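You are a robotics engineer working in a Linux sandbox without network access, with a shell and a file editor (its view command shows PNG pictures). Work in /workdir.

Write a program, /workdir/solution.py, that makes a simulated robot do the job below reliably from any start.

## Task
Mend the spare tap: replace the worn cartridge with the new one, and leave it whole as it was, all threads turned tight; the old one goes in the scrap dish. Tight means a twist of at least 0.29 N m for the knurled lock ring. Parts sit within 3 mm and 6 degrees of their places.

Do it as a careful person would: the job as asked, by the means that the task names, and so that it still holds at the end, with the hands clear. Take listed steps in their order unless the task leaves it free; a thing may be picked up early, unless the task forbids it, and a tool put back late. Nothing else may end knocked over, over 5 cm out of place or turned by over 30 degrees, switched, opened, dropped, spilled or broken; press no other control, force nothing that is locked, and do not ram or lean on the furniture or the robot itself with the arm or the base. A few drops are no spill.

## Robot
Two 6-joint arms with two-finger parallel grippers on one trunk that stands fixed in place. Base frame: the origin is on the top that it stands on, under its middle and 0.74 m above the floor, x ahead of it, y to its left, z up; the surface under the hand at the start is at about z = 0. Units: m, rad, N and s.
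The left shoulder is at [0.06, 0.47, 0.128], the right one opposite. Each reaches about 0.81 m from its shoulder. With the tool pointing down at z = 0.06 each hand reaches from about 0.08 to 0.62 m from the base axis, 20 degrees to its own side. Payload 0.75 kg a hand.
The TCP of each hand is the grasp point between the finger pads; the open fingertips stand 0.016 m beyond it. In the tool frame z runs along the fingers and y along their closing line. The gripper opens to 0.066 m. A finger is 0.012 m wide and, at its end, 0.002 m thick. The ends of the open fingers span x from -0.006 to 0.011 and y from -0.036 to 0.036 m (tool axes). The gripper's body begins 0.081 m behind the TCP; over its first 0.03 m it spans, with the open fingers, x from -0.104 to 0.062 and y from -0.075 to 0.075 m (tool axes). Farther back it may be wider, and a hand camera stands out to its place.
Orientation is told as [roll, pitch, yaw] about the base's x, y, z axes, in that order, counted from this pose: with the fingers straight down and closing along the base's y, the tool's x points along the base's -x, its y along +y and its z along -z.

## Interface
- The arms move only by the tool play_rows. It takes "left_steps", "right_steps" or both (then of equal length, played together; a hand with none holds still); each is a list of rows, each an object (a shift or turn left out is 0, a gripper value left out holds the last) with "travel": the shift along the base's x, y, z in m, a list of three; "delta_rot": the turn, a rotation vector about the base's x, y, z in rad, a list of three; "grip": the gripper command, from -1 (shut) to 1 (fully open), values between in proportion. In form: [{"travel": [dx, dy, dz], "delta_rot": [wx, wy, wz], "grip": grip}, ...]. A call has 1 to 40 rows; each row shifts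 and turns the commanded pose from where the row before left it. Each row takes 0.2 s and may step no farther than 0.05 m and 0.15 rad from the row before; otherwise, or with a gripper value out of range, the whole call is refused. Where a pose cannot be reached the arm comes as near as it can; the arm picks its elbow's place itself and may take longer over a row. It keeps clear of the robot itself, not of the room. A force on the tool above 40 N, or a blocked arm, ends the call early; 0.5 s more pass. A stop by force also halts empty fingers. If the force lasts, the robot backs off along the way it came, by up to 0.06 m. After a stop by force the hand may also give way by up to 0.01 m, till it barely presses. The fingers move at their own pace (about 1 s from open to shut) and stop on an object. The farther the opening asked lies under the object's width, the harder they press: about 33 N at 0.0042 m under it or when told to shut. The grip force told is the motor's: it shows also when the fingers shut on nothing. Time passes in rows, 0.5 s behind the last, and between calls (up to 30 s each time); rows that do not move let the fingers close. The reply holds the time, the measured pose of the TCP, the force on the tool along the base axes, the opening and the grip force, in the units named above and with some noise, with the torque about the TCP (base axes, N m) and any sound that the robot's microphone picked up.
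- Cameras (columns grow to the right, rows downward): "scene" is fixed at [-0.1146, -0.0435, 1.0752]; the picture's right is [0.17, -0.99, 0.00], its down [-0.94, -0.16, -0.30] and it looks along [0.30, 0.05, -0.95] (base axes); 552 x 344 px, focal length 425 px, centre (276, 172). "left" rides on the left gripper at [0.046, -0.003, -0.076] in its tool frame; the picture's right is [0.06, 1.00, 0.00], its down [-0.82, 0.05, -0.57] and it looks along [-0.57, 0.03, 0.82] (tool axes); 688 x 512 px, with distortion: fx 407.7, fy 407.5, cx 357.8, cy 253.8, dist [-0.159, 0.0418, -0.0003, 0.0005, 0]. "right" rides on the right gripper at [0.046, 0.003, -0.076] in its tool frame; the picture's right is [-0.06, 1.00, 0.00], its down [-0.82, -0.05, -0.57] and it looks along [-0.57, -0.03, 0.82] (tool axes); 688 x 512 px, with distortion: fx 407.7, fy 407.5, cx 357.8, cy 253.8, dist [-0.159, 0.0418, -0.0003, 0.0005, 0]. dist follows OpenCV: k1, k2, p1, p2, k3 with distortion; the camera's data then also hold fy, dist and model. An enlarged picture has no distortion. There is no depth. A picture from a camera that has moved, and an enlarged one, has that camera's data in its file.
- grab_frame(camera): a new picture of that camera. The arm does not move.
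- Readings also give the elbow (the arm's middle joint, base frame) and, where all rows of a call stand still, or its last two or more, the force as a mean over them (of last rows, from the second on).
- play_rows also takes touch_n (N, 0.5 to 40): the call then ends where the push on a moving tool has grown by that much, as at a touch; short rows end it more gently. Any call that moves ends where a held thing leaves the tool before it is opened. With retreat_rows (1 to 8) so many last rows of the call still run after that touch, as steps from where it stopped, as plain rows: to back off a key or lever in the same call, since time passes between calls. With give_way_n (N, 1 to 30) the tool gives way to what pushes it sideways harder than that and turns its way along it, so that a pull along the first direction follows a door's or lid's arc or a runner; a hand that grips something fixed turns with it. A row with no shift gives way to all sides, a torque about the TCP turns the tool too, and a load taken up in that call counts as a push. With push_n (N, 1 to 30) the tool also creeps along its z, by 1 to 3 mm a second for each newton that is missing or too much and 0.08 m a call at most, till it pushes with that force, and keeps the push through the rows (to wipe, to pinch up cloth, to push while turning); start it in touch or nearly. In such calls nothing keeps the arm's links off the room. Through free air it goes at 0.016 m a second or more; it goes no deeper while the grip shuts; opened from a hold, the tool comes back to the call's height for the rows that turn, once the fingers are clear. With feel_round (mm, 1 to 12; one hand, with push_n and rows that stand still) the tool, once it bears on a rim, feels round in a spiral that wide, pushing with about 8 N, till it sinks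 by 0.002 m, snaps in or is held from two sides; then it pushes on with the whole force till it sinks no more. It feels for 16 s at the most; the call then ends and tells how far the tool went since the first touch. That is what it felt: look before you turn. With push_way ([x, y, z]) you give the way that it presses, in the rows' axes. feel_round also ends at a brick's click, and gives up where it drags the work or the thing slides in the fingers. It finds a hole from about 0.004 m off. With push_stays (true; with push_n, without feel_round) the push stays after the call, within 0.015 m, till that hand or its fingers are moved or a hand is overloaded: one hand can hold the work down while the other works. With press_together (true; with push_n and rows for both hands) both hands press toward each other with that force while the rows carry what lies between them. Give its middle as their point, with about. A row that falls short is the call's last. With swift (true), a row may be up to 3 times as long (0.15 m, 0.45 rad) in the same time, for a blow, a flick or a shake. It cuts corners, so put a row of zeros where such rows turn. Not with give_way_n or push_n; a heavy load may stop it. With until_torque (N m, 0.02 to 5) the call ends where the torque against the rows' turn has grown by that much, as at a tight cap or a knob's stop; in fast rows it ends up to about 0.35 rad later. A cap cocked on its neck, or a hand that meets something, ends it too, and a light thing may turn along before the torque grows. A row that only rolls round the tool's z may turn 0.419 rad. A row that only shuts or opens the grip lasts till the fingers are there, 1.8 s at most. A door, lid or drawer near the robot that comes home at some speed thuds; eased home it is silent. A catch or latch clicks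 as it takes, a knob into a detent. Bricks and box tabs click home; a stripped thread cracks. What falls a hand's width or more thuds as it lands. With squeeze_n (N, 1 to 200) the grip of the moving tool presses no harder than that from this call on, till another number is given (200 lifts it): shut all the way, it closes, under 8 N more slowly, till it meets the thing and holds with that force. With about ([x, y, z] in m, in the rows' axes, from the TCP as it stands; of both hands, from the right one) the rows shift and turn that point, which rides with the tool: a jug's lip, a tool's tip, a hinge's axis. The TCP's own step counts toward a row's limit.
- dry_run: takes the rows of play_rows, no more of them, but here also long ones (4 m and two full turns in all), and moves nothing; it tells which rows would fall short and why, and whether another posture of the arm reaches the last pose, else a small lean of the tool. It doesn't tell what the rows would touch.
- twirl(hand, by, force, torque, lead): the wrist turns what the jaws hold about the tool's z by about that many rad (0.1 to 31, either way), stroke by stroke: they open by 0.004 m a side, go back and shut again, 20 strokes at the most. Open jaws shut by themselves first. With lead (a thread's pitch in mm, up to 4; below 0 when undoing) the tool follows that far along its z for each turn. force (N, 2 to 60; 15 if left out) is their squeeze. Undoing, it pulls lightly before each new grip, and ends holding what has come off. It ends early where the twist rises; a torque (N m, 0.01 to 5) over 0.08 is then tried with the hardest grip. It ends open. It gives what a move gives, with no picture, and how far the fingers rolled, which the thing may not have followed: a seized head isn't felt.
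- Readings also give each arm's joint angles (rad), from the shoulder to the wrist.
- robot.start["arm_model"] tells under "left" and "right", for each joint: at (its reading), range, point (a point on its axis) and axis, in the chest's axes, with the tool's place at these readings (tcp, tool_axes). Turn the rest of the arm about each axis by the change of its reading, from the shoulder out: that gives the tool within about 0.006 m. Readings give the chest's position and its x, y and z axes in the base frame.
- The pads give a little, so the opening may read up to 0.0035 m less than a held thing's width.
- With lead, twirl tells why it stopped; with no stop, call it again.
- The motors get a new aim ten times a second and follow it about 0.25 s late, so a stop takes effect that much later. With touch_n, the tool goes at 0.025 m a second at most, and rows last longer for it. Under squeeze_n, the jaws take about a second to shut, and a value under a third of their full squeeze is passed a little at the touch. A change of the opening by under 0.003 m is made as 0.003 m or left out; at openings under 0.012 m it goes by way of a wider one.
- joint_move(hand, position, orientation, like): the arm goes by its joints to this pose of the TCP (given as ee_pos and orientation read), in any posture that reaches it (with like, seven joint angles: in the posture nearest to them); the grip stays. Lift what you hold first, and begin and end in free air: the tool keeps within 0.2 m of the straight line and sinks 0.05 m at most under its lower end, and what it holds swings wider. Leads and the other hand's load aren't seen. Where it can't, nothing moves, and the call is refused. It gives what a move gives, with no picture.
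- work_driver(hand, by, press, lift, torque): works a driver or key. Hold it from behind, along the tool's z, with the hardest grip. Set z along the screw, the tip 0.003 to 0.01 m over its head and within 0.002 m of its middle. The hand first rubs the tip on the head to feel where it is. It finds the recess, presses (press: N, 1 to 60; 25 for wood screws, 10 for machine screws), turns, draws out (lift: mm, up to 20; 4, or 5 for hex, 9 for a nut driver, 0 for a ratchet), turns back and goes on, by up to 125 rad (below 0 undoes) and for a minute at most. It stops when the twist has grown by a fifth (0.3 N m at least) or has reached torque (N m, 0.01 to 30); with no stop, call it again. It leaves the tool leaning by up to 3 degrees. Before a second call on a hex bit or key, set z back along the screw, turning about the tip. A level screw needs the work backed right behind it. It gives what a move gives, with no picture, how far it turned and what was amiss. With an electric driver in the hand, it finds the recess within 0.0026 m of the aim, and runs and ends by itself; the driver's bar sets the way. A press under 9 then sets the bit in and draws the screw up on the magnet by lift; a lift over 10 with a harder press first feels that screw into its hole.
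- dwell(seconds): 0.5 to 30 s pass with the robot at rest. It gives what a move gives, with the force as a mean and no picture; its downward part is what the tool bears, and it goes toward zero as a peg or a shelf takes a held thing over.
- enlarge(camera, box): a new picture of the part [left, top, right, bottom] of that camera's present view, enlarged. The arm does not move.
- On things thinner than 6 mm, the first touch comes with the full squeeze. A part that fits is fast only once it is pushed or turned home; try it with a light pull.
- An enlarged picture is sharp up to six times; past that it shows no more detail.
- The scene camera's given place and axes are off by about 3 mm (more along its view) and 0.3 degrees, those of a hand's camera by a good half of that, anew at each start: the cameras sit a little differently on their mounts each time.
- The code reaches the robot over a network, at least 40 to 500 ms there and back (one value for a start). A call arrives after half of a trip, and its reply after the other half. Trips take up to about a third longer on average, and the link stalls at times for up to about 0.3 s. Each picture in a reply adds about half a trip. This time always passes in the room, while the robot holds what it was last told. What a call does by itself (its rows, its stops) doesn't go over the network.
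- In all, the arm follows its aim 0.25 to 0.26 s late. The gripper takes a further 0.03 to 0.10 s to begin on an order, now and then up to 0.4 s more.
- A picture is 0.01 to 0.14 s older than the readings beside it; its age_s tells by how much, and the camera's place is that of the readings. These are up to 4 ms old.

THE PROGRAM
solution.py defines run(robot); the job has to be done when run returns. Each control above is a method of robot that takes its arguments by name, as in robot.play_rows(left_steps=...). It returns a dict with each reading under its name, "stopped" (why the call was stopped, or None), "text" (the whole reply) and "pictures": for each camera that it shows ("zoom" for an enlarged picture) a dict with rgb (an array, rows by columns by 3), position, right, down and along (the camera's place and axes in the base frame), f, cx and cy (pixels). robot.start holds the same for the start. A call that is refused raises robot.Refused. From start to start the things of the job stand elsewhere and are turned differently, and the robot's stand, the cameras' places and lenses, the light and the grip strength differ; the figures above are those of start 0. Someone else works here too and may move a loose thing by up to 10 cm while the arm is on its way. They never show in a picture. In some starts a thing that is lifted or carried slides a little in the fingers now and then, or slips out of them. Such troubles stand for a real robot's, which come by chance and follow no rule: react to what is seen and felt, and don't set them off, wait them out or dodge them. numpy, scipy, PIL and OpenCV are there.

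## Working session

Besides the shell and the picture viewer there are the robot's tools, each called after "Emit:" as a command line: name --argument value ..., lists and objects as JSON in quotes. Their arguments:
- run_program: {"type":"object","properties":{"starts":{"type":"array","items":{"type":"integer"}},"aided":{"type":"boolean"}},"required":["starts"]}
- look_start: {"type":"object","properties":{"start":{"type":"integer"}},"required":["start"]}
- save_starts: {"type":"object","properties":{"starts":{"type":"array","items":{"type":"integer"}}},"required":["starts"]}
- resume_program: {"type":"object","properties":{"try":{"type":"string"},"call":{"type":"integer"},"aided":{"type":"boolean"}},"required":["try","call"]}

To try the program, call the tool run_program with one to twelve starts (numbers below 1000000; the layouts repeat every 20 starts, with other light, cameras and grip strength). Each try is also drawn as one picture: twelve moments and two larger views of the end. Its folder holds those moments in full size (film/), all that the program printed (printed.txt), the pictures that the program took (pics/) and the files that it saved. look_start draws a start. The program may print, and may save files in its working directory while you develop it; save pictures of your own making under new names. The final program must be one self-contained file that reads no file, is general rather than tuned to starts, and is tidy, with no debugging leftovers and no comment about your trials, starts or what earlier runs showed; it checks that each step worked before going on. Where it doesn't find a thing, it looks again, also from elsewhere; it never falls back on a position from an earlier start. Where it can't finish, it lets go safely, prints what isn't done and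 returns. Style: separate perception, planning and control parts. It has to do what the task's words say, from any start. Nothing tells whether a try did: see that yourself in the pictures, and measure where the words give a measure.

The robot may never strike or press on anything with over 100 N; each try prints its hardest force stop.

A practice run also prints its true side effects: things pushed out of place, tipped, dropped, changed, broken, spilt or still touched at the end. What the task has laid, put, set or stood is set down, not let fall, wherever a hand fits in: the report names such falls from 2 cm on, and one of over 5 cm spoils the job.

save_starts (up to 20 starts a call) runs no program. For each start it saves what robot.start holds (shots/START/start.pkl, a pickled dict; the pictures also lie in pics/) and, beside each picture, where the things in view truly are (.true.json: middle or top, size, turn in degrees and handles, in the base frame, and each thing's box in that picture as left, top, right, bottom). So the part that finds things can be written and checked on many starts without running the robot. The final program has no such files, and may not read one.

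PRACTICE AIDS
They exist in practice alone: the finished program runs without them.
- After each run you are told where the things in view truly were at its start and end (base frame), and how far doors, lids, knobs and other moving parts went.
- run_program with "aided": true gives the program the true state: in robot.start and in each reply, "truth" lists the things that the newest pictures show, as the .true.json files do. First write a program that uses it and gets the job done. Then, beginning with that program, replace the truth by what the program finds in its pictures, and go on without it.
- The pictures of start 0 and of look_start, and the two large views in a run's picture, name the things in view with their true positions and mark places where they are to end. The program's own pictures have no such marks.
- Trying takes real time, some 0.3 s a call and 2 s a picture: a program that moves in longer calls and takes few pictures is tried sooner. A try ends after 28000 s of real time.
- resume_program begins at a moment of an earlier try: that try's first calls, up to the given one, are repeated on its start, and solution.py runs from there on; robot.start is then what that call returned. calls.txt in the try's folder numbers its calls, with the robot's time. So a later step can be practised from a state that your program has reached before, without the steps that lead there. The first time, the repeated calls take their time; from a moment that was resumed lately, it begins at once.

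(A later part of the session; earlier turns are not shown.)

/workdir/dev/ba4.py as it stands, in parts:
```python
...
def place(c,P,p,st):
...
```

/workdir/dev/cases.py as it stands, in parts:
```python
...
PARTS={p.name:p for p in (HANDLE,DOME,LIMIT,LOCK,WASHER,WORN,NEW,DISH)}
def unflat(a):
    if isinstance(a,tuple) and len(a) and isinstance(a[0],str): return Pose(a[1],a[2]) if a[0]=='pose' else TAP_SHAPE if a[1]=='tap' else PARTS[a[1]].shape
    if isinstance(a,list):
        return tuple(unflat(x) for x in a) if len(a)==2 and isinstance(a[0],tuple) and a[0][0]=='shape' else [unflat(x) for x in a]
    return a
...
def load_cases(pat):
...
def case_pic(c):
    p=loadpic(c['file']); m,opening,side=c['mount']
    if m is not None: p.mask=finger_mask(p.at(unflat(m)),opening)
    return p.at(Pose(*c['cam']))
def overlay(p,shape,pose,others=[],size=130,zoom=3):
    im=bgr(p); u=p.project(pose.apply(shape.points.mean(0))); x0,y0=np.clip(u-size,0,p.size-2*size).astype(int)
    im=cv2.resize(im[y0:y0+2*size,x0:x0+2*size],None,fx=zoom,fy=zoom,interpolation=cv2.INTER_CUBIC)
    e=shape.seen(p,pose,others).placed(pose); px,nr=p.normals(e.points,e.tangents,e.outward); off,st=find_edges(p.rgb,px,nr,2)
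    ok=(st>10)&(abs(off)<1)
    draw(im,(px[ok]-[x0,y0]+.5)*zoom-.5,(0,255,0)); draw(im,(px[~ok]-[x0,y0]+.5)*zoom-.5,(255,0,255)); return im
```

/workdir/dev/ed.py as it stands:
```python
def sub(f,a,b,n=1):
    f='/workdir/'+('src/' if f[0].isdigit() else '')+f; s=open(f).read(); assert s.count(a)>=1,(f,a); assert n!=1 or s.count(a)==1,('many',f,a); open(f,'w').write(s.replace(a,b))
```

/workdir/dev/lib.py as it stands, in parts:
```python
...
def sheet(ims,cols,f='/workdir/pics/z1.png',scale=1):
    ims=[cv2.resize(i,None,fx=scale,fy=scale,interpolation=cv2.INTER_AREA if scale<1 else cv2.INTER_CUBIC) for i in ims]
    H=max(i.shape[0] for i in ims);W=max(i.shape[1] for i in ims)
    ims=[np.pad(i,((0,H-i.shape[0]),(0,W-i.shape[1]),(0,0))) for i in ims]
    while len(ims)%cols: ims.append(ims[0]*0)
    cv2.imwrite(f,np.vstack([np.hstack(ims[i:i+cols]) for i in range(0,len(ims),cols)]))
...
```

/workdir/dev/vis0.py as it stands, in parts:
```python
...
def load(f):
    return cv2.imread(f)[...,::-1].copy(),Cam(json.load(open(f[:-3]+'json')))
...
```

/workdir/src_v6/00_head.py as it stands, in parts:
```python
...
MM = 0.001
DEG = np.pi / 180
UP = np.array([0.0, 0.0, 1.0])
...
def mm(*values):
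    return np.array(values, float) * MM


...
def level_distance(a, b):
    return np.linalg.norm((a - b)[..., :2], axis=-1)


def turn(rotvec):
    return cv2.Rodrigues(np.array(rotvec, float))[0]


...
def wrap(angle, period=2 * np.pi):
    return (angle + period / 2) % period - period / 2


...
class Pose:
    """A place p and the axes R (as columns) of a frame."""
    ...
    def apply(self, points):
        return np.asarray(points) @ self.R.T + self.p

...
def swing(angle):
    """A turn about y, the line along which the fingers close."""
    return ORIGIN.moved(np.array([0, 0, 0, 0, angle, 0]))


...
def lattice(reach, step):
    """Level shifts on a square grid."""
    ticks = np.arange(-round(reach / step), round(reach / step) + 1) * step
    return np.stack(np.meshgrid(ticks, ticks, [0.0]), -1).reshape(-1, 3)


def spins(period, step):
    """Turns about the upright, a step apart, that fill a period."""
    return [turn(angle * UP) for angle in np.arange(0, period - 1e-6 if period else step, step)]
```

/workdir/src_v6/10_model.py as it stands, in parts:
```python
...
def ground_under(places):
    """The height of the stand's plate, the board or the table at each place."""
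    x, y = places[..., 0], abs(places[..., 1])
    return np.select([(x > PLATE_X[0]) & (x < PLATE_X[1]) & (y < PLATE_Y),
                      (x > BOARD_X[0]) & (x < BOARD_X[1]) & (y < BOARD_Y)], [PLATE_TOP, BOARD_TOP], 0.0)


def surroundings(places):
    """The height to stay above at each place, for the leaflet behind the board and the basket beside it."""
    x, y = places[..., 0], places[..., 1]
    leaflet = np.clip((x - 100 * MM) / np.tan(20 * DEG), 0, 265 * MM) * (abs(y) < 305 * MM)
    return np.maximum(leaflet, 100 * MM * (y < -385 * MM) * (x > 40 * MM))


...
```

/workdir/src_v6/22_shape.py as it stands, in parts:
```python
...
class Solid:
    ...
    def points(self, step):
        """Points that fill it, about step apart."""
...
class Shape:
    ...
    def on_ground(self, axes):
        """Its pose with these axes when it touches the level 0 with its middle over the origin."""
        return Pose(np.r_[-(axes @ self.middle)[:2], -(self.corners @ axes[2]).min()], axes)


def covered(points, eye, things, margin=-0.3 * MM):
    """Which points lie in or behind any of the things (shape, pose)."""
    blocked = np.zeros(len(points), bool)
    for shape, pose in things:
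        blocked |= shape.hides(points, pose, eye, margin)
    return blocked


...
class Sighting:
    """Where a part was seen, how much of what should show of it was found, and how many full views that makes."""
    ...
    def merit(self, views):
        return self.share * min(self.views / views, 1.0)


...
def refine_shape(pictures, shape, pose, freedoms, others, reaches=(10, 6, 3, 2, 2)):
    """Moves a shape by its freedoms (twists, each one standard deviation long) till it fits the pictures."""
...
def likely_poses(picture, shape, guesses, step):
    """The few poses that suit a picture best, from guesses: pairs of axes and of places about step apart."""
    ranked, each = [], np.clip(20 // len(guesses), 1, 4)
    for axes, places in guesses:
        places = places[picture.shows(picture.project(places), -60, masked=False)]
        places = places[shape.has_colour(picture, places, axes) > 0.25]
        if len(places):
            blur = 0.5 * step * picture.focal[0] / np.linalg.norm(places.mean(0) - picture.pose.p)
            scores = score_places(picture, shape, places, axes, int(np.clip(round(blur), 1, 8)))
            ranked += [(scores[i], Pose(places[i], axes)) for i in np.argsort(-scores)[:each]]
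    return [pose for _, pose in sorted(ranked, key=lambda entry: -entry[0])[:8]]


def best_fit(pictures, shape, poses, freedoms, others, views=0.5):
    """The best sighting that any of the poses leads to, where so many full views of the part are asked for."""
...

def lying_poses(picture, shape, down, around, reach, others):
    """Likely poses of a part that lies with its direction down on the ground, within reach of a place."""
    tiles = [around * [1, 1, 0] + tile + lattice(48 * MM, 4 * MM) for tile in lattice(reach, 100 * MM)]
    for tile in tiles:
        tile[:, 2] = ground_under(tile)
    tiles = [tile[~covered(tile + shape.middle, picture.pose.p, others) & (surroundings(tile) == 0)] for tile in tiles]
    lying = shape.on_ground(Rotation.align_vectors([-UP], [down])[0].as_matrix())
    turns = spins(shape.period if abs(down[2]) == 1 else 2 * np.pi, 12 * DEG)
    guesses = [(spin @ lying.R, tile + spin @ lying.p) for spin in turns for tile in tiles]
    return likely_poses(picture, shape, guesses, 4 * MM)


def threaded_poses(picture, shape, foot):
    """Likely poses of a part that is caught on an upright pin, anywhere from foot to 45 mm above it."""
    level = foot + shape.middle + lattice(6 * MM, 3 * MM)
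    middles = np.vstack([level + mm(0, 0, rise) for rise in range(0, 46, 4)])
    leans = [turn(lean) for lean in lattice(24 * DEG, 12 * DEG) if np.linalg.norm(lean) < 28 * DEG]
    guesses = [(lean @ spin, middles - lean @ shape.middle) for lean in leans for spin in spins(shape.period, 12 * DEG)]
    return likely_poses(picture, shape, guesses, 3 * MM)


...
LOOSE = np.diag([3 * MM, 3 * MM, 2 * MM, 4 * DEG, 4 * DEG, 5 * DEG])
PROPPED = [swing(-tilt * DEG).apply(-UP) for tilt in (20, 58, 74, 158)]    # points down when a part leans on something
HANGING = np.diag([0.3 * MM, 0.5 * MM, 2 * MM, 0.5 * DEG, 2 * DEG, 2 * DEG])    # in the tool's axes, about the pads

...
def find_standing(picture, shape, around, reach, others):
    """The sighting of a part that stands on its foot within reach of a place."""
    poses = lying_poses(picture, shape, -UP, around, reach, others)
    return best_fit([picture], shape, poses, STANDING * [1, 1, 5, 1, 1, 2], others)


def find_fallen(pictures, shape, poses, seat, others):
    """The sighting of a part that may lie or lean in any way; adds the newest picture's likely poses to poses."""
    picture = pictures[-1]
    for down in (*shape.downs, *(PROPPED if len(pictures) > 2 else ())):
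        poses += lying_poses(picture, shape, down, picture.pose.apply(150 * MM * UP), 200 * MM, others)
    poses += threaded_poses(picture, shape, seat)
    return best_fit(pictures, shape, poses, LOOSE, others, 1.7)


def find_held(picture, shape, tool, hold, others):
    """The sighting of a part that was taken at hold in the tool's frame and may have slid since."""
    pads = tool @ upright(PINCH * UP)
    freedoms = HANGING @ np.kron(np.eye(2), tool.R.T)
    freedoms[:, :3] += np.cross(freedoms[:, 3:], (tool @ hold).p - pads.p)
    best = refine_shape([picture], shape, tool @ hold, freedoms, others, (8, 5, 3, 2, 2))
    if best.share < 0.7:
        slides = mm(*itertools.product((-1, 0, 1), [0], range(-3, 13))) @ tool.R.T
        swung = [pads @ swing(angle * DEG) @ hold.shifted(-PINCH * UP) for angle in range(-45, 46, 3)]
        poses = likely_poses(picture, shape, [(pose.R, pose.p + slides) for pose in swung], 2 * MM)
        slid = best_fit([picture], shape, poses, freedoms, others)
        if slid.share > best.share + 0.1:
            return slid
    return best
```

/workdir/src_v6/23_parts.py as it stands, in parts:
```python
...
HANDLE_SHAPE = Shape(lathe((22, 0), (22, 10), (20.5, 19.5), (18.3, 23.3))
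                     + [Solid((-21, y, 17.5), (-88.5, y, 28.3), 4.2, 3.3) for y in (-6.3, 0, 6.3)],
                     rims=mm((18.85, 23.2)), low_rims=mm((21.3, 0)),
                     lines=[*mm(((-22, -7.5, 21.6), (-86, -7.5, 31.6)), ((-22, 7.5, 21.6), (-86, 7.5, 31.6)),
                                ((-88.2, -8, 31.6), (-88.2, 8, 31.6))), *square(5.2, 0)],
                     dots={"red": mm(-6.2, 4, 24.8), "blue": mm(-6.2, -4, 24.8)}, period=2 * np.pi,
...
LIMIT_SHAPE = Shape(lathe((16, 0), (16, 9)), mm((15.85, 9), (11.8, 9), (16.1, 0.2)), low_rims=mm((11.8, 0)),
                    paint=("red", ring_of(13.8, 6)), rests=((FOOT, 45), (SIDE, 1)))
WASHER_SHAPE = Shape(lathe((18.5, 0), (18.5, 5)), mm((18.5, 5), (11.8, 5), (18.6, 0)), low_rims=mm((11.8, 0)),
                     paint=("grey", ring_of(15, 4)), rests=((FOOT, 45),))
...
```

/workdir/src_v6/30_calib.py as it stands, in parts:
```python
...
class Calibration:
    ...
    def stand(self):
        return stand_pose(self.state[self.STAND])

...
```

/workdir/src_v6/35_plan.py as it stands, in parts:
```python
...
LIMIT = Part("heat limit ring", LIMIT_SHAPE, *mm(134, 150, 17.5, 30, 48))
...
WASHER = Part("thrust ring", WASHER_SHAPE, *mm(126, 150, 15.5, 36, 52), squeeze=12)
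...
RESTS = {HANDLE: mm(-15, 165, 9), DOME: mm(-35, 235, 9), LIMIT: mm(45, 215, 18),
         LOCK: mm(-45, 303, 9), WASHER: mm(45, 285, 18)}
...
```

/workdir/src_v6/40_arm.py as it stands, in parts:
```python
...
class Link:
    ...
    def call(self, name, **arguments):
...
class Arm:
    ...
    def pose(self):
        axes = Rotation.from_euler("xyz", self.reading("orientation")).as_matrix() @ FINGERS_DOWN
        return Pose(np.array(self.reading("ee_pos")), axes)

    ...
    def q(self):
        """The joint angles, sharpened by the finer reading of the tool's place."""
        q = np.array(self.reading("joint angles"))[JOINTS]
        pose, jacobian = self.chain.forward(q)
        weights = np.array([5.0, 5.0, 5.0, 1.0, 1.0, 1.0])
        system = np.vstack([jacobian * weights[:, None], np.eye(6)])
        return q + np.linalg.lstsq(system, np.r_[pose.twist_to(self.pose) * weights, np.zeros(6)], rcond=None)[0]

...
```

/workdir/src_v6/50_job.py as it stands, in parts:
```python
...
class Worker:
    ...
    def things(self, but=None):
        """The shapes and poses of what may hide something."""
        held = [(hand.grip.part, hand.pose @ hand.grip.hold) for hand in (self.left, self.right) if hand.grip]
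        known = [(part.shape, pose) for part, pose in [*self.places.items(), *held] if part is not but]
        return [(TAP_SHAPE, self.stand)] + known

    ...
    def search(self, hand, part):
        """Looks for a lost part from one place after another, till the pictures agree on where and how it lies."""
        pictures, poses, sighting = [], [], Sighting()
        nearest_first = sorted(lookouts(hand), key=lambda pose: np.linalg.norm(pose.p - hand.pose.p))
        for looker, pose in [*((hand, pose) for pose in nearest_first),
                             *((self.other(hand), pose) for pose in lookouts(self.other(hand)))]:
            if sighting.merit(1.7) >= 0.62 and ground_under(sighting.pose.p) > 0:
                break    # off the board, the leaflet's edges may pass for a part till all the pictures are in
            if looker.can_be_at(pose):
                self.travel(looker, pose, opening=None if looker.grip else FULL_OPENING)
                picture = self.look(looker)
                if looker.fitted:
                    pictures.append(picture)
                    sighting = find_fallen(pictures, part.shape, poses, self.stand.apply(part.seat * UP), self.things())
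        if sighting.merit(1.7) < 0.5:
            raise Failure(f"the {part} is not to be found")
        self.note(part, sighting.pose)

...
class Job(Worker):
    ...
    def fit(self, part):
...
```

View /workdir/pics/z1.png

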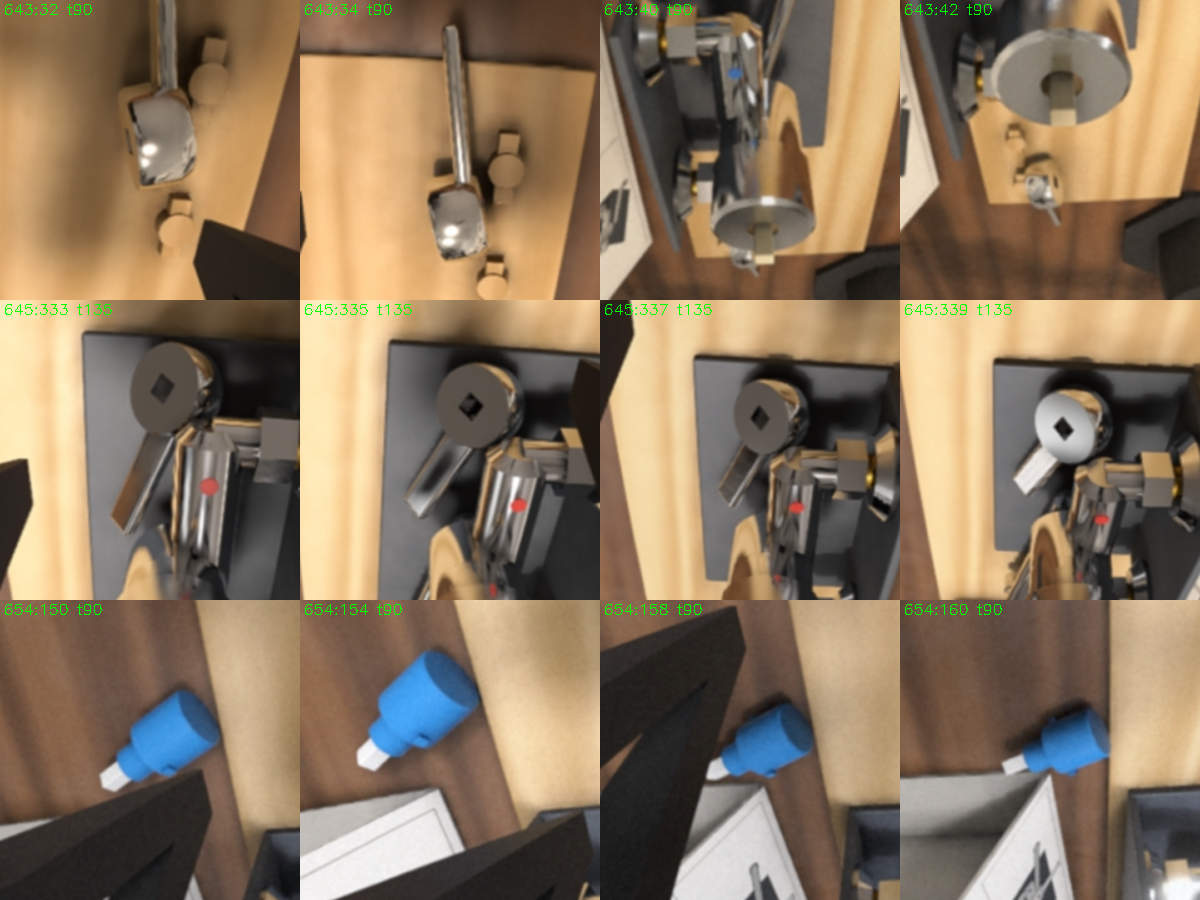

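```bash
cd /workdir && cat > dev/seq.py <<'E'
exec(open('/workdir/dev/cases.py').read())
def sequences(*pats):
    for pat in pats:
        cur=[]
        for c in load_cases(pat):
            if cur and (c['kind']!='find_fallen' or c['run']!=cur[-1]['run'] or c['part']!=cur[-1]['part'] or c['n']-cur[-1]['n']>5): yield cur; cur=[]
            if c['kind']=='find_fallen': cur.append(c)
        if cur: yield cur
def true_of(seq):
    ts=[c for c in seq if c['truth']]
    return (np.array(ts[-1]['truth']['centre'])-ts[-1]['origin'],ts[-1]['truth']['tilt']) if ts else (None,None)
def centre(shape,pose): return pose.apply((shape.points.min(0)+shape.points.max(0))/2)
E
cat > dev/h1.py <<'E'
exec(open('/workdir/dev/seq.py').read())
for s in sequences('046','047','048','049','052'):
    t,tilt=true_of(s); c=s[-1]; shape=PARTS[c['part']].shape; f=unflat(c['found'])
    if t is None or f is None: print(c['run'],s[0]['n'],c['part'],len(s),'no truth'); continue
    e=np.linalg.norm(centre(shape,f)-t)*1000; dt=np.degrees(f.tilt)-tilt
    if shape in(WASHER_SHAPE,LIMIT_SHAPE): dt=wrap(dt,180)
    if e>6 or abs(dt)>12 or c['share']<0.55 or len(s)>4: print(c['run'][:3],c['run'][-3:],s[0]['n'],c['part'],len(s),np.round(t*1000).astype(int),tilt,f"err {e:.0f} dtilt {dt:.0f} share {c['share']:.2f}")
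E
OMP_NUM_THREADS=1 python3 dev/h1.py; grep -h -A12 '"tap leaflet"' shots/0/pics/*scene.true.json shots/0/*scene.true.json 2>/dev/null | tr -d ' \n' | cut -c1-300
```

```text
046 501 17 new cartridge 12 [  31 -227   42] 60 err 41 dtilt 44 share 0.34
047 607 303 handle 2 [-60 220  21] 176 err 166 dtilt -1 share 0.70
049 621 37 cover dome 12 [-199  117   20] 180 err 2 dtilt -176 share 0.69
049 622 264 cover dome 12 [-88 134  39] 153 err 2 dtilt -124 share 0.58
049 623 133 worn cartridge 12 [-156  -52   18] 90 err 1 dtilt -1 share 0.70
049 624 36 cover dome 12 [-145   -4   29] 90 err 1 dtilt 0 share 0.77
049 625 23 handle 12 [-195  250   16] 0 err 2 dtilt 4 share 0.55
049 628 41 cover dome 12 [-32 375  20] 0 err 1 dtilt 0 share 0.77
049 631 180 lock ring 12 [-154   89   11] 0 err 1 dtilt 1 share 0.65
052 640 117 worn cartridge 12 [-158    6   17] 90 err 1 dtilt -1 share 0.65
052 642 140 thrust ring 7 [ 43 220  30] 0 err 430 dtilt 56 share 0.76
052 642 159 thrust ring 12 [ 43 220  30] 0 err 318 dtilt 79 share 0.50
052 642 188 thrust ring 7 [ 43 220  30] 0 err 408 dtilt -88 share 0.65
052 642 206 thrust ring 3 [ 43 220  30] 0 err 107 dtilt 45 share 0.64
052 642 215 thrust ring 4 [ 43 220  30] 0 err 124 dtilt 53 share 0.68
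052 643 26 handle 12 [ 17 296  25] 90 err 619 dtilt 18 share 0.44
052 645 333 handle 12 [-17  56  36] 135 err 4 dtilt 21 share 0.43
052 646 59 cover dome 9 [-19 229  38] 90 err 1 dtilt -1 share 0.66
052 646 545 heat limit ring 12 [111 205   5] 0 err 8 dtilt -21 share 0.33
052 649 104 cover dome 9 [-26 227  38] 90 err 1 dtilt -0 share 0.66
052 654 150 new cartridge 12 [ 126 -170   18] 90 err 40 dtilt 3 share 0.36
052 655 158 new cartridge 12 [-170  -72   18] 90 err 1 dtilt -1 share 0.73
{"time_s":0.0,"things":[{"name":"newcartridge","centre":[0.268,-0.155,0.047],"size":[0.041,0.035,0.075],"yaw":-60.0,"tilt":0,"foot_top_z":[0.009,0.084],"box":[335,153,351,170]},{"name":"coverdome","centre":[0.223,0.03,0.129],"size":[0.057,0.057,0.04],"yaw":-90.0,"tilt":0,"foot_top_z":[0.109,0.149],"
```

```bash
cd /workdir && python3 - <<'E'
import json,glob,numpy as np
for s in range(20):
    f=glob.glob(f'shots/{s}/**/*scene*.true.json',recursive=True)[0]; T={t['name']:t for t in json.load(open(f))['things']}
    o=np.array(T['cover dome']['centre']) if 'cover dome' in T else np.array(T['tap handle']['centre'])+[.033,0,0]
    print(s,[(n[:6],np.round((np.array(t['centre'])-o)[:2]*1000).astype(int).tolist(),t['yaw'])+((t['size'],) if s==0 else ()) for n,t in T.items() if 'leaflet' in n or 'basket' in n])
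E
```

```text
0 [('washin', [155, -540], 0.0, [0.3, 0.215, 0.08]), ('tap le', [221, 16], -87.0, [0.42, 0.193, 0.265]), ('trap l', [444, 432], -90.0, [0.42, 0.193, 0.265])]
1 [('tap le', [216, -93], -91.0), ('washin', [155, -540], 0.0), ('filter', [444, 0], -90.0)]
2 [('tap le', [216, -41], -93.0), ('washin', [155, -540], 0.0), ('filter', [444, 0], -90.0)]
3 [('tap le', [216, 85], -93.0), ('washin', [155, -540], 0.0), ('filter', [444, 0], -90.0)]
4 [('tap le', [212, -60], -93.0), ('filter', [444, 0], -90.0), ('washin', [155, -540], 0.0)]
5 [('tap le', [221, -71], -86.0), ('washin', [155, -540], 0.0), ('filter', [444, 0], -90.0)]
6 [('tap le', [214, 18], -94.0), ('washin', [155, -540], 0.0), ('filter', [444, 0], -90.0)]
7 [('tap le', [201, -46], -90.0), ('washin', [155, -540], 0.0), ('filter', [444, 0], -90.0)]
8 [('tap le', [227, -49], -88.0), ('filter', [444, 0], -90.0), ('washin', [155, -540], 0.0)]
9 [('tap le', [221, -36], -93.0), ('filter', [444, 0], -90.0), ('washin', [155, -540], 0.0)]
10 [('tap le', [235, 40], -90.0), ('washin', [155, -540], 0.0), ('filter', [444, 0], -90.0)]
11 [('washin', [155, -540], 0.0), ('trap l', [444, 432], -90.0), ('tap le', [218, -29], -85.0)]
12 [('tap le', [204, 15], -90.0), ('washin', [155, -540], 0.0), ('filter', [444, 0], -90.0)]
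13 [('tap le', [219, 43], -86.0), ('washin', [155, -540], 0.0), ('trap l', [444, 432], -90.0)]
14 [('washin', [155, -540], 0.0), ('trap l', [444, 432], -90.0)]
15 [('tap le', [229, -28], -91.0), ('washin', [155, -540], 0.0), ('trap l', [444, 432], -90.0)]
16 [('washin', [155, -540], 0.0), ('trap l', [444, 432], -90.0), ('tap le', [214, -43], -92.0)]
17 [('tap le', [219, -19], -86.0), ('trap l', [444, 432], -90.0), ('washin', [155, -540], 0.0)]
18 [('washin', [155, -540], 0.0), ('trap l', [444, 432], -90.0)]
19 [('tap le', [212, -44], -90.0), ('washin', [155, -540], 0.0), ('trap l', [444, 432], -90.0)]
```

```bash
cd /workdir && cat > dev/h2.py <<'E'
exec(open('/workdir/dev/seq.py').read())
def sphere(step):
    n=int(4*np.pi/step**2); i=np.arange(n)+.5; z=1-2*i/n; a=i*np.pi*(3-5**.5); return np.stack([np.sqrt(1-z*z)*np.cos(a),np.sqrt(1-z*z)*np.sin(a),z],1)
def tumbled(picture,shape,around,reach=20*MM):
    guesses=[]; tile=around*[1,1,0]+lattice(reach,4*MM); tile[:,2]=ground_under(around)
    for down in sphere(20*DEG):
        lying=shape.on_ground(Rotation.align_vectors([-UP],[down])[0].as_matrix())
        if lying.apply(shape.middle)[2]<35*MM:
            guesses+=[(spin@lying.R,tile+spin@lying.p) for spin in spins(2*np.pi,12*DEG)]
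    return likely_poses(picture,shape,guesses,4*MM),len(guesses)
for run,hub in (('052_start643',mm(13,264,0)),('052_start645',mm(-11,90,0))):
    s=[q for q in sequences(run) if q[0]['part']=='handle'][0]; t,tilt=true_of(s); pics=[case_pic(c) for c in s[:6]]; others=unflat(s[0]['args'])[1]
    print(run,t*1000,tilt)
    for i,p in enumerate(pics):
        t0=time.time(); poses,n=tumbled(p,HANDLE_SHAPE,hub)
        b=best_fit(pics,HANDLE_SHAPE,poses,LOOSE,others,1.7)
        if b.pose is not None: print(i,n,f"{time.time()-t0:.0f}s share {b.share:.2f} views {b.views:.1f} tilt {np.degrees(b.pose.tilt):.0f}",(centre(HANDLE_SHAPE,b.pose)-t)*1000,b.pose.apply(HANDLE_SHAPE.middle)*1000,[round(refine_shape([q],HANDLE_SHAPE,b.pose,LOOSE*.01,others,(2,)).share,2) for q in pics])
        if i==2: pickle.dump((b.pose.p,b.pose.R),open(f'/tmp/{run}.pkl','wb'))
E
OMP_NUM_THREADS=1 python3 dev/h2.py
```

```text
052_start643 [ 17. 296.  25.] 90
1 2040 3s share 0.20 views 4.0 tilt 160 [ 18.63 -81.39   4.02] [ 33.99 246.07  40.44] [0.0, np.float64(0.29), np.float64(0.23), np.float64(0.21), np.float64(0.16), np.float64(0.13)]
2 2040 5s share 0.32 views 3.2 tilt 89 [  6.55 -44.49  33.18] [ 19.   263.1   27.06] [0.0, 0.0, np.float64(0.46), np.float64(0.31), np.float64(0.24), np.float64(0.34)]
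3 2040 5s share 0.51 views 2.7 tilt 81 [ 2.62  1.27 -2.45] [ 29.52 266.01  29.46] [0.0, 0.0, np.float64(0.61), np.float64(0.48), np.float64(0.61), np.float64(0.3)]
4 2040 5s share 0.52 views 2.5 tilt 91 [ 1.64  0.18 -3.28] [ 27.   264.85  30.2 ] [0.0, 0.0, np.float64(0.53), np.float64(0.62), np.float64(0.43), np.float64(0.47)]
5 2040 5s share 0.36 views 2.8 tilt 98 [  8.   -12.05  33.4 ] [ 25.18 265.47  30.45] [0.0, 0.0, np.float64(0.44), np.float64(0.25), np.float64(0.4), np.float64(0.49)]
052_start645 [-17.  56.  36.] 135
0 2040 5s share 0.39 views 3.7 tilt 79 [11.54  0.89  3.96] [-2.25 89.68 46.08] [np.float64(0.35), np.float64(0.36), np.float64(0.38), np.float64(0.36), np.float64(0.38), np.float64(0.38)]
1 2040 5s share 0.41 views 3.0 tilt 82 [11.52  6.92 30.39] [ 1.43 88.69 46.11] [np.float64(0.41), np.float64(0.35), np.float64(0.5), np.float64(0.31), np.float64(0.59), np.float64(0.41)]
2 2040 5s share 0.81 views 4.5 tilt 135 [ 0.31  1.03 -0.15] [-1.72 86.99 37.06] [np.float64(0.95), np.float64(0.86), np.float64(0.66), np.float64(0.9), np.float64(0.75), np.float64(0.73)]
3 2040 5s share 0.81 views 4.5 tilt 135 [ 0.31  1.03 -0.15] [-1.72 86.99 37.06] [np.float64(0.95), np.float64(0.86), np.float64(0.66), np.float64(0.9), np.float64(0.75), np.float64(0.73)]
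4 2040 5s share 0.81 views 4.5 tilt 135 [ 0.31  1.02 -0.17] [-1.72 86.98 37.04] [np.float64(0.95), np.float64(0.85), np.float64(0.67), np.float64(0.9), np.float64(0.74), np.float64(0.73)]
5 2040 5s share 0.20 views 6.4 tilt 56 [ 3.  24.1 27.7] [-27.12 103.7   43.85] [np.float64(0.11), np.float64(0.12), np.float64(0.16), np.float64(0.25), np.float64(0.23), np.float64(0.34)]
```

```bash
cd /workdir && cat > dev/h3.py <<'E'
exec(open('/workdir/dev/seq.py').read())
s=[q for q in sequences('052_start643') if q[0]['part']=='handle'][0]; t,tilt=true_of(s); pics=[case_pic(c) for c in s[:6]]; others=unflat(s[0]['args'])[1]
best=None
for sgn in(1,-1):
  for yaw in range(0,360,10):
    R=turn(yaw*DEG*UP)@turn([sgn*np.pi/2,0,0]); pose=Pose(t-R@((HANDLE_SHAPE.points.min(0)+HANDLE_SHAPE.points.max(0))/2)+mm(0,0,6),R)
    if np.linalg.norm((pose.apply(HANDLE_SHAPE.middle)-mm(28,265,30)))>0.015: continue
    b=refine_shape(pics[2:5],HANDLE_SHAPE,pose,LOOSE,others)
    if best is None or b.share>best.share: best=b
print(best.share,np.degrees(best.pose.tilt),best.pose.p,best.pose.R)
sheet([cv2.resize(overlay(p,HANDLE_SHAPE,best.pose,others,110,3),(660,660)) for p in pics[3:5]],2)
E
OMP_NUM_THREADS=1 python3 dev/h3.py
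```

```text
0.6254826254826255 88.14565478927342 [0.01 0.26 0.03] [[ 0.29  0.08  0.95]
 [-0.94 -0.15  0.3 ]
 [ 0.17 -0.99  0.03]]
```

View /workdir/pics/z1.png

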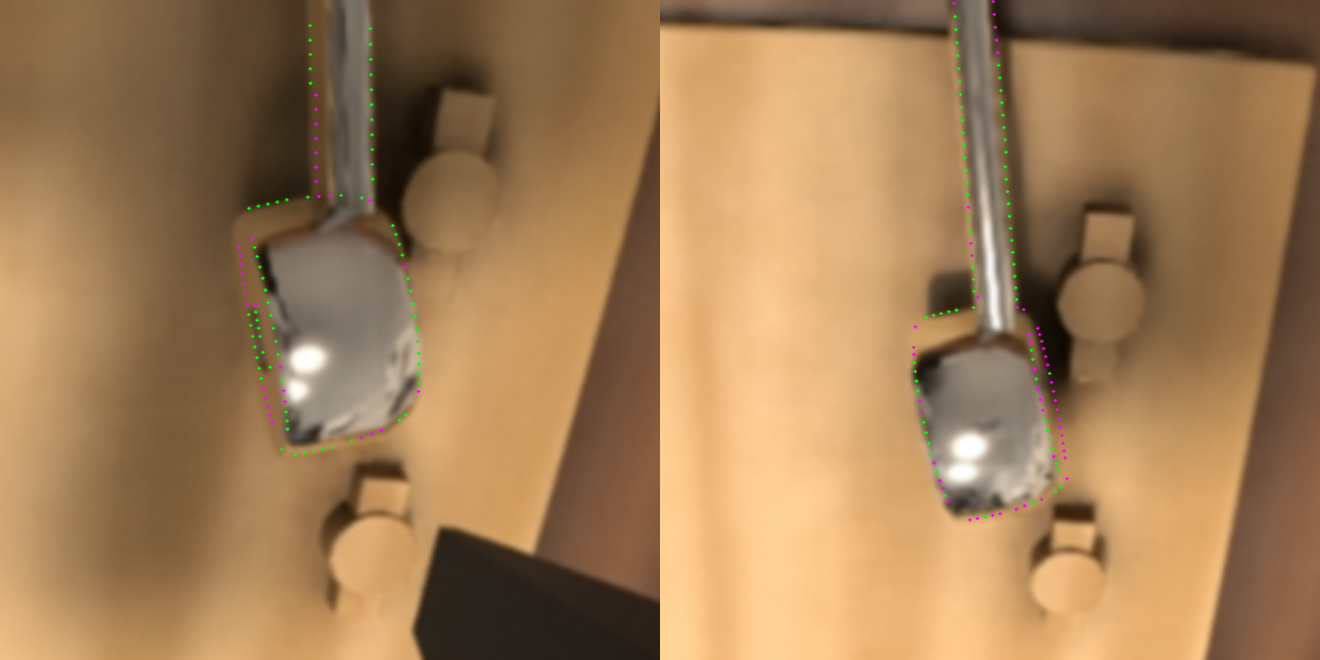

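```bash
cd /workdir && grep "fallen thrust" runs/052_start642/notes.txt | cut -c1-75 | awk 'NR<8 || NR%4==0' ; cat > /tmp/e.py <<'E'
exec(open('dev/ed.py').read())
s=open('src/22_shape.py').read()
a=s.index('def lying_poses('); b=s.index('def threaded_poses(')
s=s[:a]+'''def lying_poses(picture, shape, downs, tiles, others):
    """Likely poses of a part that lies on the ground within one of the tiles, with one of its downs down."""
    tiles, guesses = [tile * [1, 1, 0] + np.outer(ground_under(tile), UP) for tile in tiles], []
    tiles = [tile[~covered(tile + shape.middle, picture.pose.p, others) & (surroundings(tile) == 0)] for tile in tiles]
    for down in downs:
        lying = shape.on_ground(Rotation.align_vectors([-UP], [down])[0].as_matrix())
        if lying.apply(shape.middle)[2] < 40 * MM:
            turns = spins(shape.period if abs(down[2]) == 1 else 2 * np.pi, 12 * DEG)
            guesses += [(spin @ lying.R, tile + spin @ lying.p) for spin in turns for tile in tiles]
    return likely_poses(picture, shape, guesses, 4 * MM)


def tiles_round(place, reach):
    """Squares of places that cover the ground within reach of a place."""
    return [place + middle + lattice(48 * MM, 4 * MM) for middle in lattice(reach, 100 * MM)]


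def tumbles(shape):
    """Directions of a part, about 20 degrees apart, that may point down when it leans on something."""
    return [spin @ swing(-tilt).apply(-UP) for tilt in np.arange(10, 180, 20) * DEG
            for spin in spins(shape.period, 20 * DEG / np.sin(tilt) * (2 if shape.period == np.pi else 1))]


'''+s[b:]
a=s.index('PROPPED ='); b=s.index('HANGING =')
s=s[:a]+s[b:]
s=s.replace('''    poses = lying_poses(picture, shape, -UP, around, reach, others)
''','''    poses = lying_poses(picture, shape, [-UP], tiles_round(around, reach), others)
''')
a=s.index('def find_fallen('); b=s.index('def find_held(')
s=s[:a]+'''def find_fallen(pictures, shape, poses, pins, others):
    """The sighting of a part that may lie, lean or hang on a pin; poses keeps the best guesses for the next call."""
    def rank():
        fits = [refine_shape(pictures, shape, pose, LOOSE, others) for pose in poses]
        order = np.argsort([-fit.merit(1.7) for fit in fits])[:20]
        poses[:] = [poses[i] for i in order]
        return [fits[i] for i in order]

    picture = pictures[-1]
    for down in shape.downs:
        poses += lying_poses(picture, shape, [down], tiles_round(picture.pose.apply(150 * MM * UP), 200 * MM), others)
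    for foot in pins:
        poses += threaded_poses(picture, shape, foot)
    fits, spots = rank(), []
    if len(pictures) > 1 and fits and fits[0].merit(1.7) < 0.7:
        for middle in (fit.pose.apply(shape.middle) for fit in fits):
            if len(spots) < 4 and all(level_distance(middle, spot) > 30 * MM for spot in spots):
                spots.append(middle)
                poses += lying_poses(picture, shape, tumbles(shape), [middle + lattice(24 * MM, 4 * MM)], others)
        rank()
    return best_fit(pictures, shape, poses[:3], LOOSE, others, 1.7)


'''+s[b:]
s=s.replace('''    ranked, each = [], np.clip(20 // len(guesses), 1, 4)''','''    ranked, each = [], np.clip(20 // max(len(guesses), 1), 1, 4)''')
open('src/22_shape.py','w').write(s)
sub('50_job.py','''                    sighting = find_fallen(pictures, part.shape, poses, self.stand.apply(part.seat * UP), self.things())''','''                    sighting = find_fallen(pictures, part.shape, poses, pins, self.things())''')
sub('50_job.py','''        pictures, poses, sighting = [], [], Sighting()
''','''        pictures, poses, sighting = [], [], Sighting()
        pins = [self.stand.apply(part.seat * UP), *(RESTS[ring] for ring in (LIMIT, WASHER) if part in (LIMIT, WASHER))]
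''')
E
python3 /tmp/e.py
cat > dev/h4.py <<'E'
exec(open('/workdir/dev/seq.py').read())
k,m=int(sys.argv[1]),int(sys.argv[2]); N=int(os.environ.get('N',6))
for j,s in enumerate(sequences(*sys.argv[3:])):
    if j%m!=k: continue
    t,tilt=true_of(s)
    if t is None: continue
    part=PARTS[s[0]['part']]; shape=part.shape; pics=[];poses=[]; t0=time.time(); H=[]
    for c in s[:N]:
        a=unflat(c['args']); pics.append(case_pic(c))
        pins=a[0] if isinstance(a[0],list) else [a[0],*(RESTS[r] for r in (LIMIT,WASHER) if part in (LIMIT,WASHER))]
        f=find_fallen(pics,shape,poses,pins,a[1]); H.append(f.merit(1.7))
        if f.merit(1.7)>=0.62 and ground_under(f.pose.p)>0: break
    if f.pose is None: print(c['run'],'NONE'); continue
    e=np.linalg.norm(centre(shape,f.pose)-t)*1000; dt=np.degrees(f.pose.tilt)-tilt
    if shape in(WASHER_SHAPE,LIMIT_SHAPE): dt=wrap(dt,180)
    bad=e>6 or abs(dt)>12
    print('BAD' if bad else 'low' if H[-1]<0.62 else 'ok ',c['run'][:3],c['run'][-3:],s[0]['n'],part.name,f"{len(pics)}/{len(s)}",np.round(t*1000).astype(int),tilt,f"err {e:.0f} dtilt {dt:.0f}",np.round(H,2),f"old {s[len(pics)-1]['share']:.2f} {time.time()-t0:.0f}s",np.round(centre(shape,f.pose)*1000) if bad else '',flush=True)
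E
export OMP_NUM_THREADS=1; python3 dev/h4.py 0 2 052 049 047 046 > /tmp/o1.txt & python3 dev/h4.py 1 2 052 049 047 046 > /tmp/o2.txt; wait; cat /tmp/o1.txt /tmp/o2.txt | cut -c1-3 | sort | uniq -c; cat /tmp/o1.txt /tmp/o2.txt | grep -v "^ok" | sort -k2,3
```

```text
    fallen thrust ring 0.46 64 [ 45.2 223.1   9.5] err [  2.2   3.1 -18. ] 
    fallen thrust ring 0.57 134 [ 46.1 222.1   8.5] err [  3.1   2.1 -19. ]
    fallen thrust ring 0.57 297 [-18. 121.  24.] err [-61.  -99.   -3.5] (y
    fallen thrust ring 1.00 97 [-51.1 419.5  15.6] err [-94.1 199.5 -11.9] 
    fallen thrust ring 1.00 97 [-51.1 419.5  15.6] err [-94.1 199.5 -11.9] 
    fallen thrust ring 0.58 407 [ 100.9 -167.    18.3]  24s
    fallen thrust ring 0.76 144 [  48.3 -212.4   20.2] err [   5.3 -432.4  
    fallen thrust ring 0.24 100 [-37.1 103.4  15.9] err [ -80.1 -116.6  -11
    fallen thrust ring 0.52 236 [-82.5 171.3  18.1] err [-125.5  -48.7   -9
    fallen thrust ring 0.58 164 [ -9.2 -91.9  34.7] err [ -52.2 -311.9    7
    fallen thrust ring 0.46 86 [ -7.1  -6.9 151. ] 
    fallen thrust ring 0.59 194 [-76.7 167.8  20. ] err [-119.7  -52.2   -7
    fallen thrust ring 0.21 180 [20.1 71.8 16.6] err [ -22.9 -148.2  -10.9]
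    fallen thrust ring 0.54 200 [-53.8 180.3  23.6] err [-96.8 -39.7  -3.9]
Still running in the background as job /tmp/bash_jobs.1000/ed273443375d (pid 14596).
```

```bash
tail -n +15 /tmp/bash_jobs.1000/ed273443375d/stdout | cut -c1-190; cat /tmp/bash_jobs.1000/ed273443375d/stderr | tail -5
```

```text
     13 BAD
      2 low
     75 ok 
BAD 046 501 17 new cartridge 4/12 [  31 -227   42] 60 err 40 dtilt 59 [0.19 0.4  0.46 0.73] old 0.37 23s [  35. -192.   23.]
BAD 047 607 303 handle 2/2 [-60 220  21] 176 err 386 dtilt -69 [0.36 0.41] old 0.70 35s [ 105. -129.   18.]
BAD 049 621 195 thrust ring 4/4 [ 38 236  23] 41 err 5 dtilt -27 [0.11 0.56 0.46 0.57] old 0.63 17s [ 39. 234.  19.]
BAD 049 621 37 cover dome 6/12 [-199  117   20] 180 err 3 dtilt -175 [0.3  0.59 0.64 0.64 0.64 0.64] old 0.65 56s [-199.  114.   20.]
BAD 049 624 130 lock ring 2/3 [-79 146  20] 180 err 194 dtilt -178 [0.25 0.62] old 1.00 5s [ -0.   1. 121.]
low 049 628 41 cover dome 6/12 [-32 375  20] 0 err 1 dtilt 0 [0.26 0.37 0.35 0.34 0.33 0.61] old 0.93 73s 
BAD 049 636 52 heat limit ring 3/4 [ 27 117  19] 22 err 1 dtilt -13 [0.4  0.59 0.64] old 0.59 7s [ 27. 118.  18.]
BAD 052 642 188 thrust ring 3/7 [ 43 220  30] 0 err 4 dtilt 21 [0.24 0.61 0.63] old 0.50 10s [ 44. 220.  26.]
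BAD 052 643 26 handle 6/12 [ 17 296  25] 90 err 316 dtilt 14 [0.31 0.38 0.55 0.51 0.55 0.42] old 0.39 200s [104.  -7.  23.]
BAD 052 646 234 lock ring 2/3 [ 12 203  20] 180 err 407 dtilt -151 [0.31 0.62] old 0.37 5s [   3. -203.   39.]
BAD 052 646 545 heat limit ring 6/12 [111 205   5] 0 err 22 dtilt -59 [0.21 0.4  0.43 0.39 0.39 0.35] old 0.37 22s [ 95. 219.  14.]
low 052 649 104 cover dome 6/9 [-26 227  38] 90 err 1 dtilt -0 [0.42 0.59 0.6  0.61 0.59 0.59] old 0.55 53s 
BAD 052 651 190 lock ring 2/3 [-27 183  51] 19 err 398 dtilt 10 [0.2  0.66] old 0.47 6s [ -70. -212.   34.]
BAD 052 654 150 new cartridge 6/12 [ 126 -170   18] 90 err 40 dtilt 3 [0.27 0.28 0.48 0.48 0.45 0.43] old 0.43 36s [  90. -188.   17.]
BAD 052 655 23 handle 3/3 [-56 191  25] 0 err 2 dtilt 12 [0.35 0.52 0.76] old 0.75 47s [-56. 193.  24.]
```

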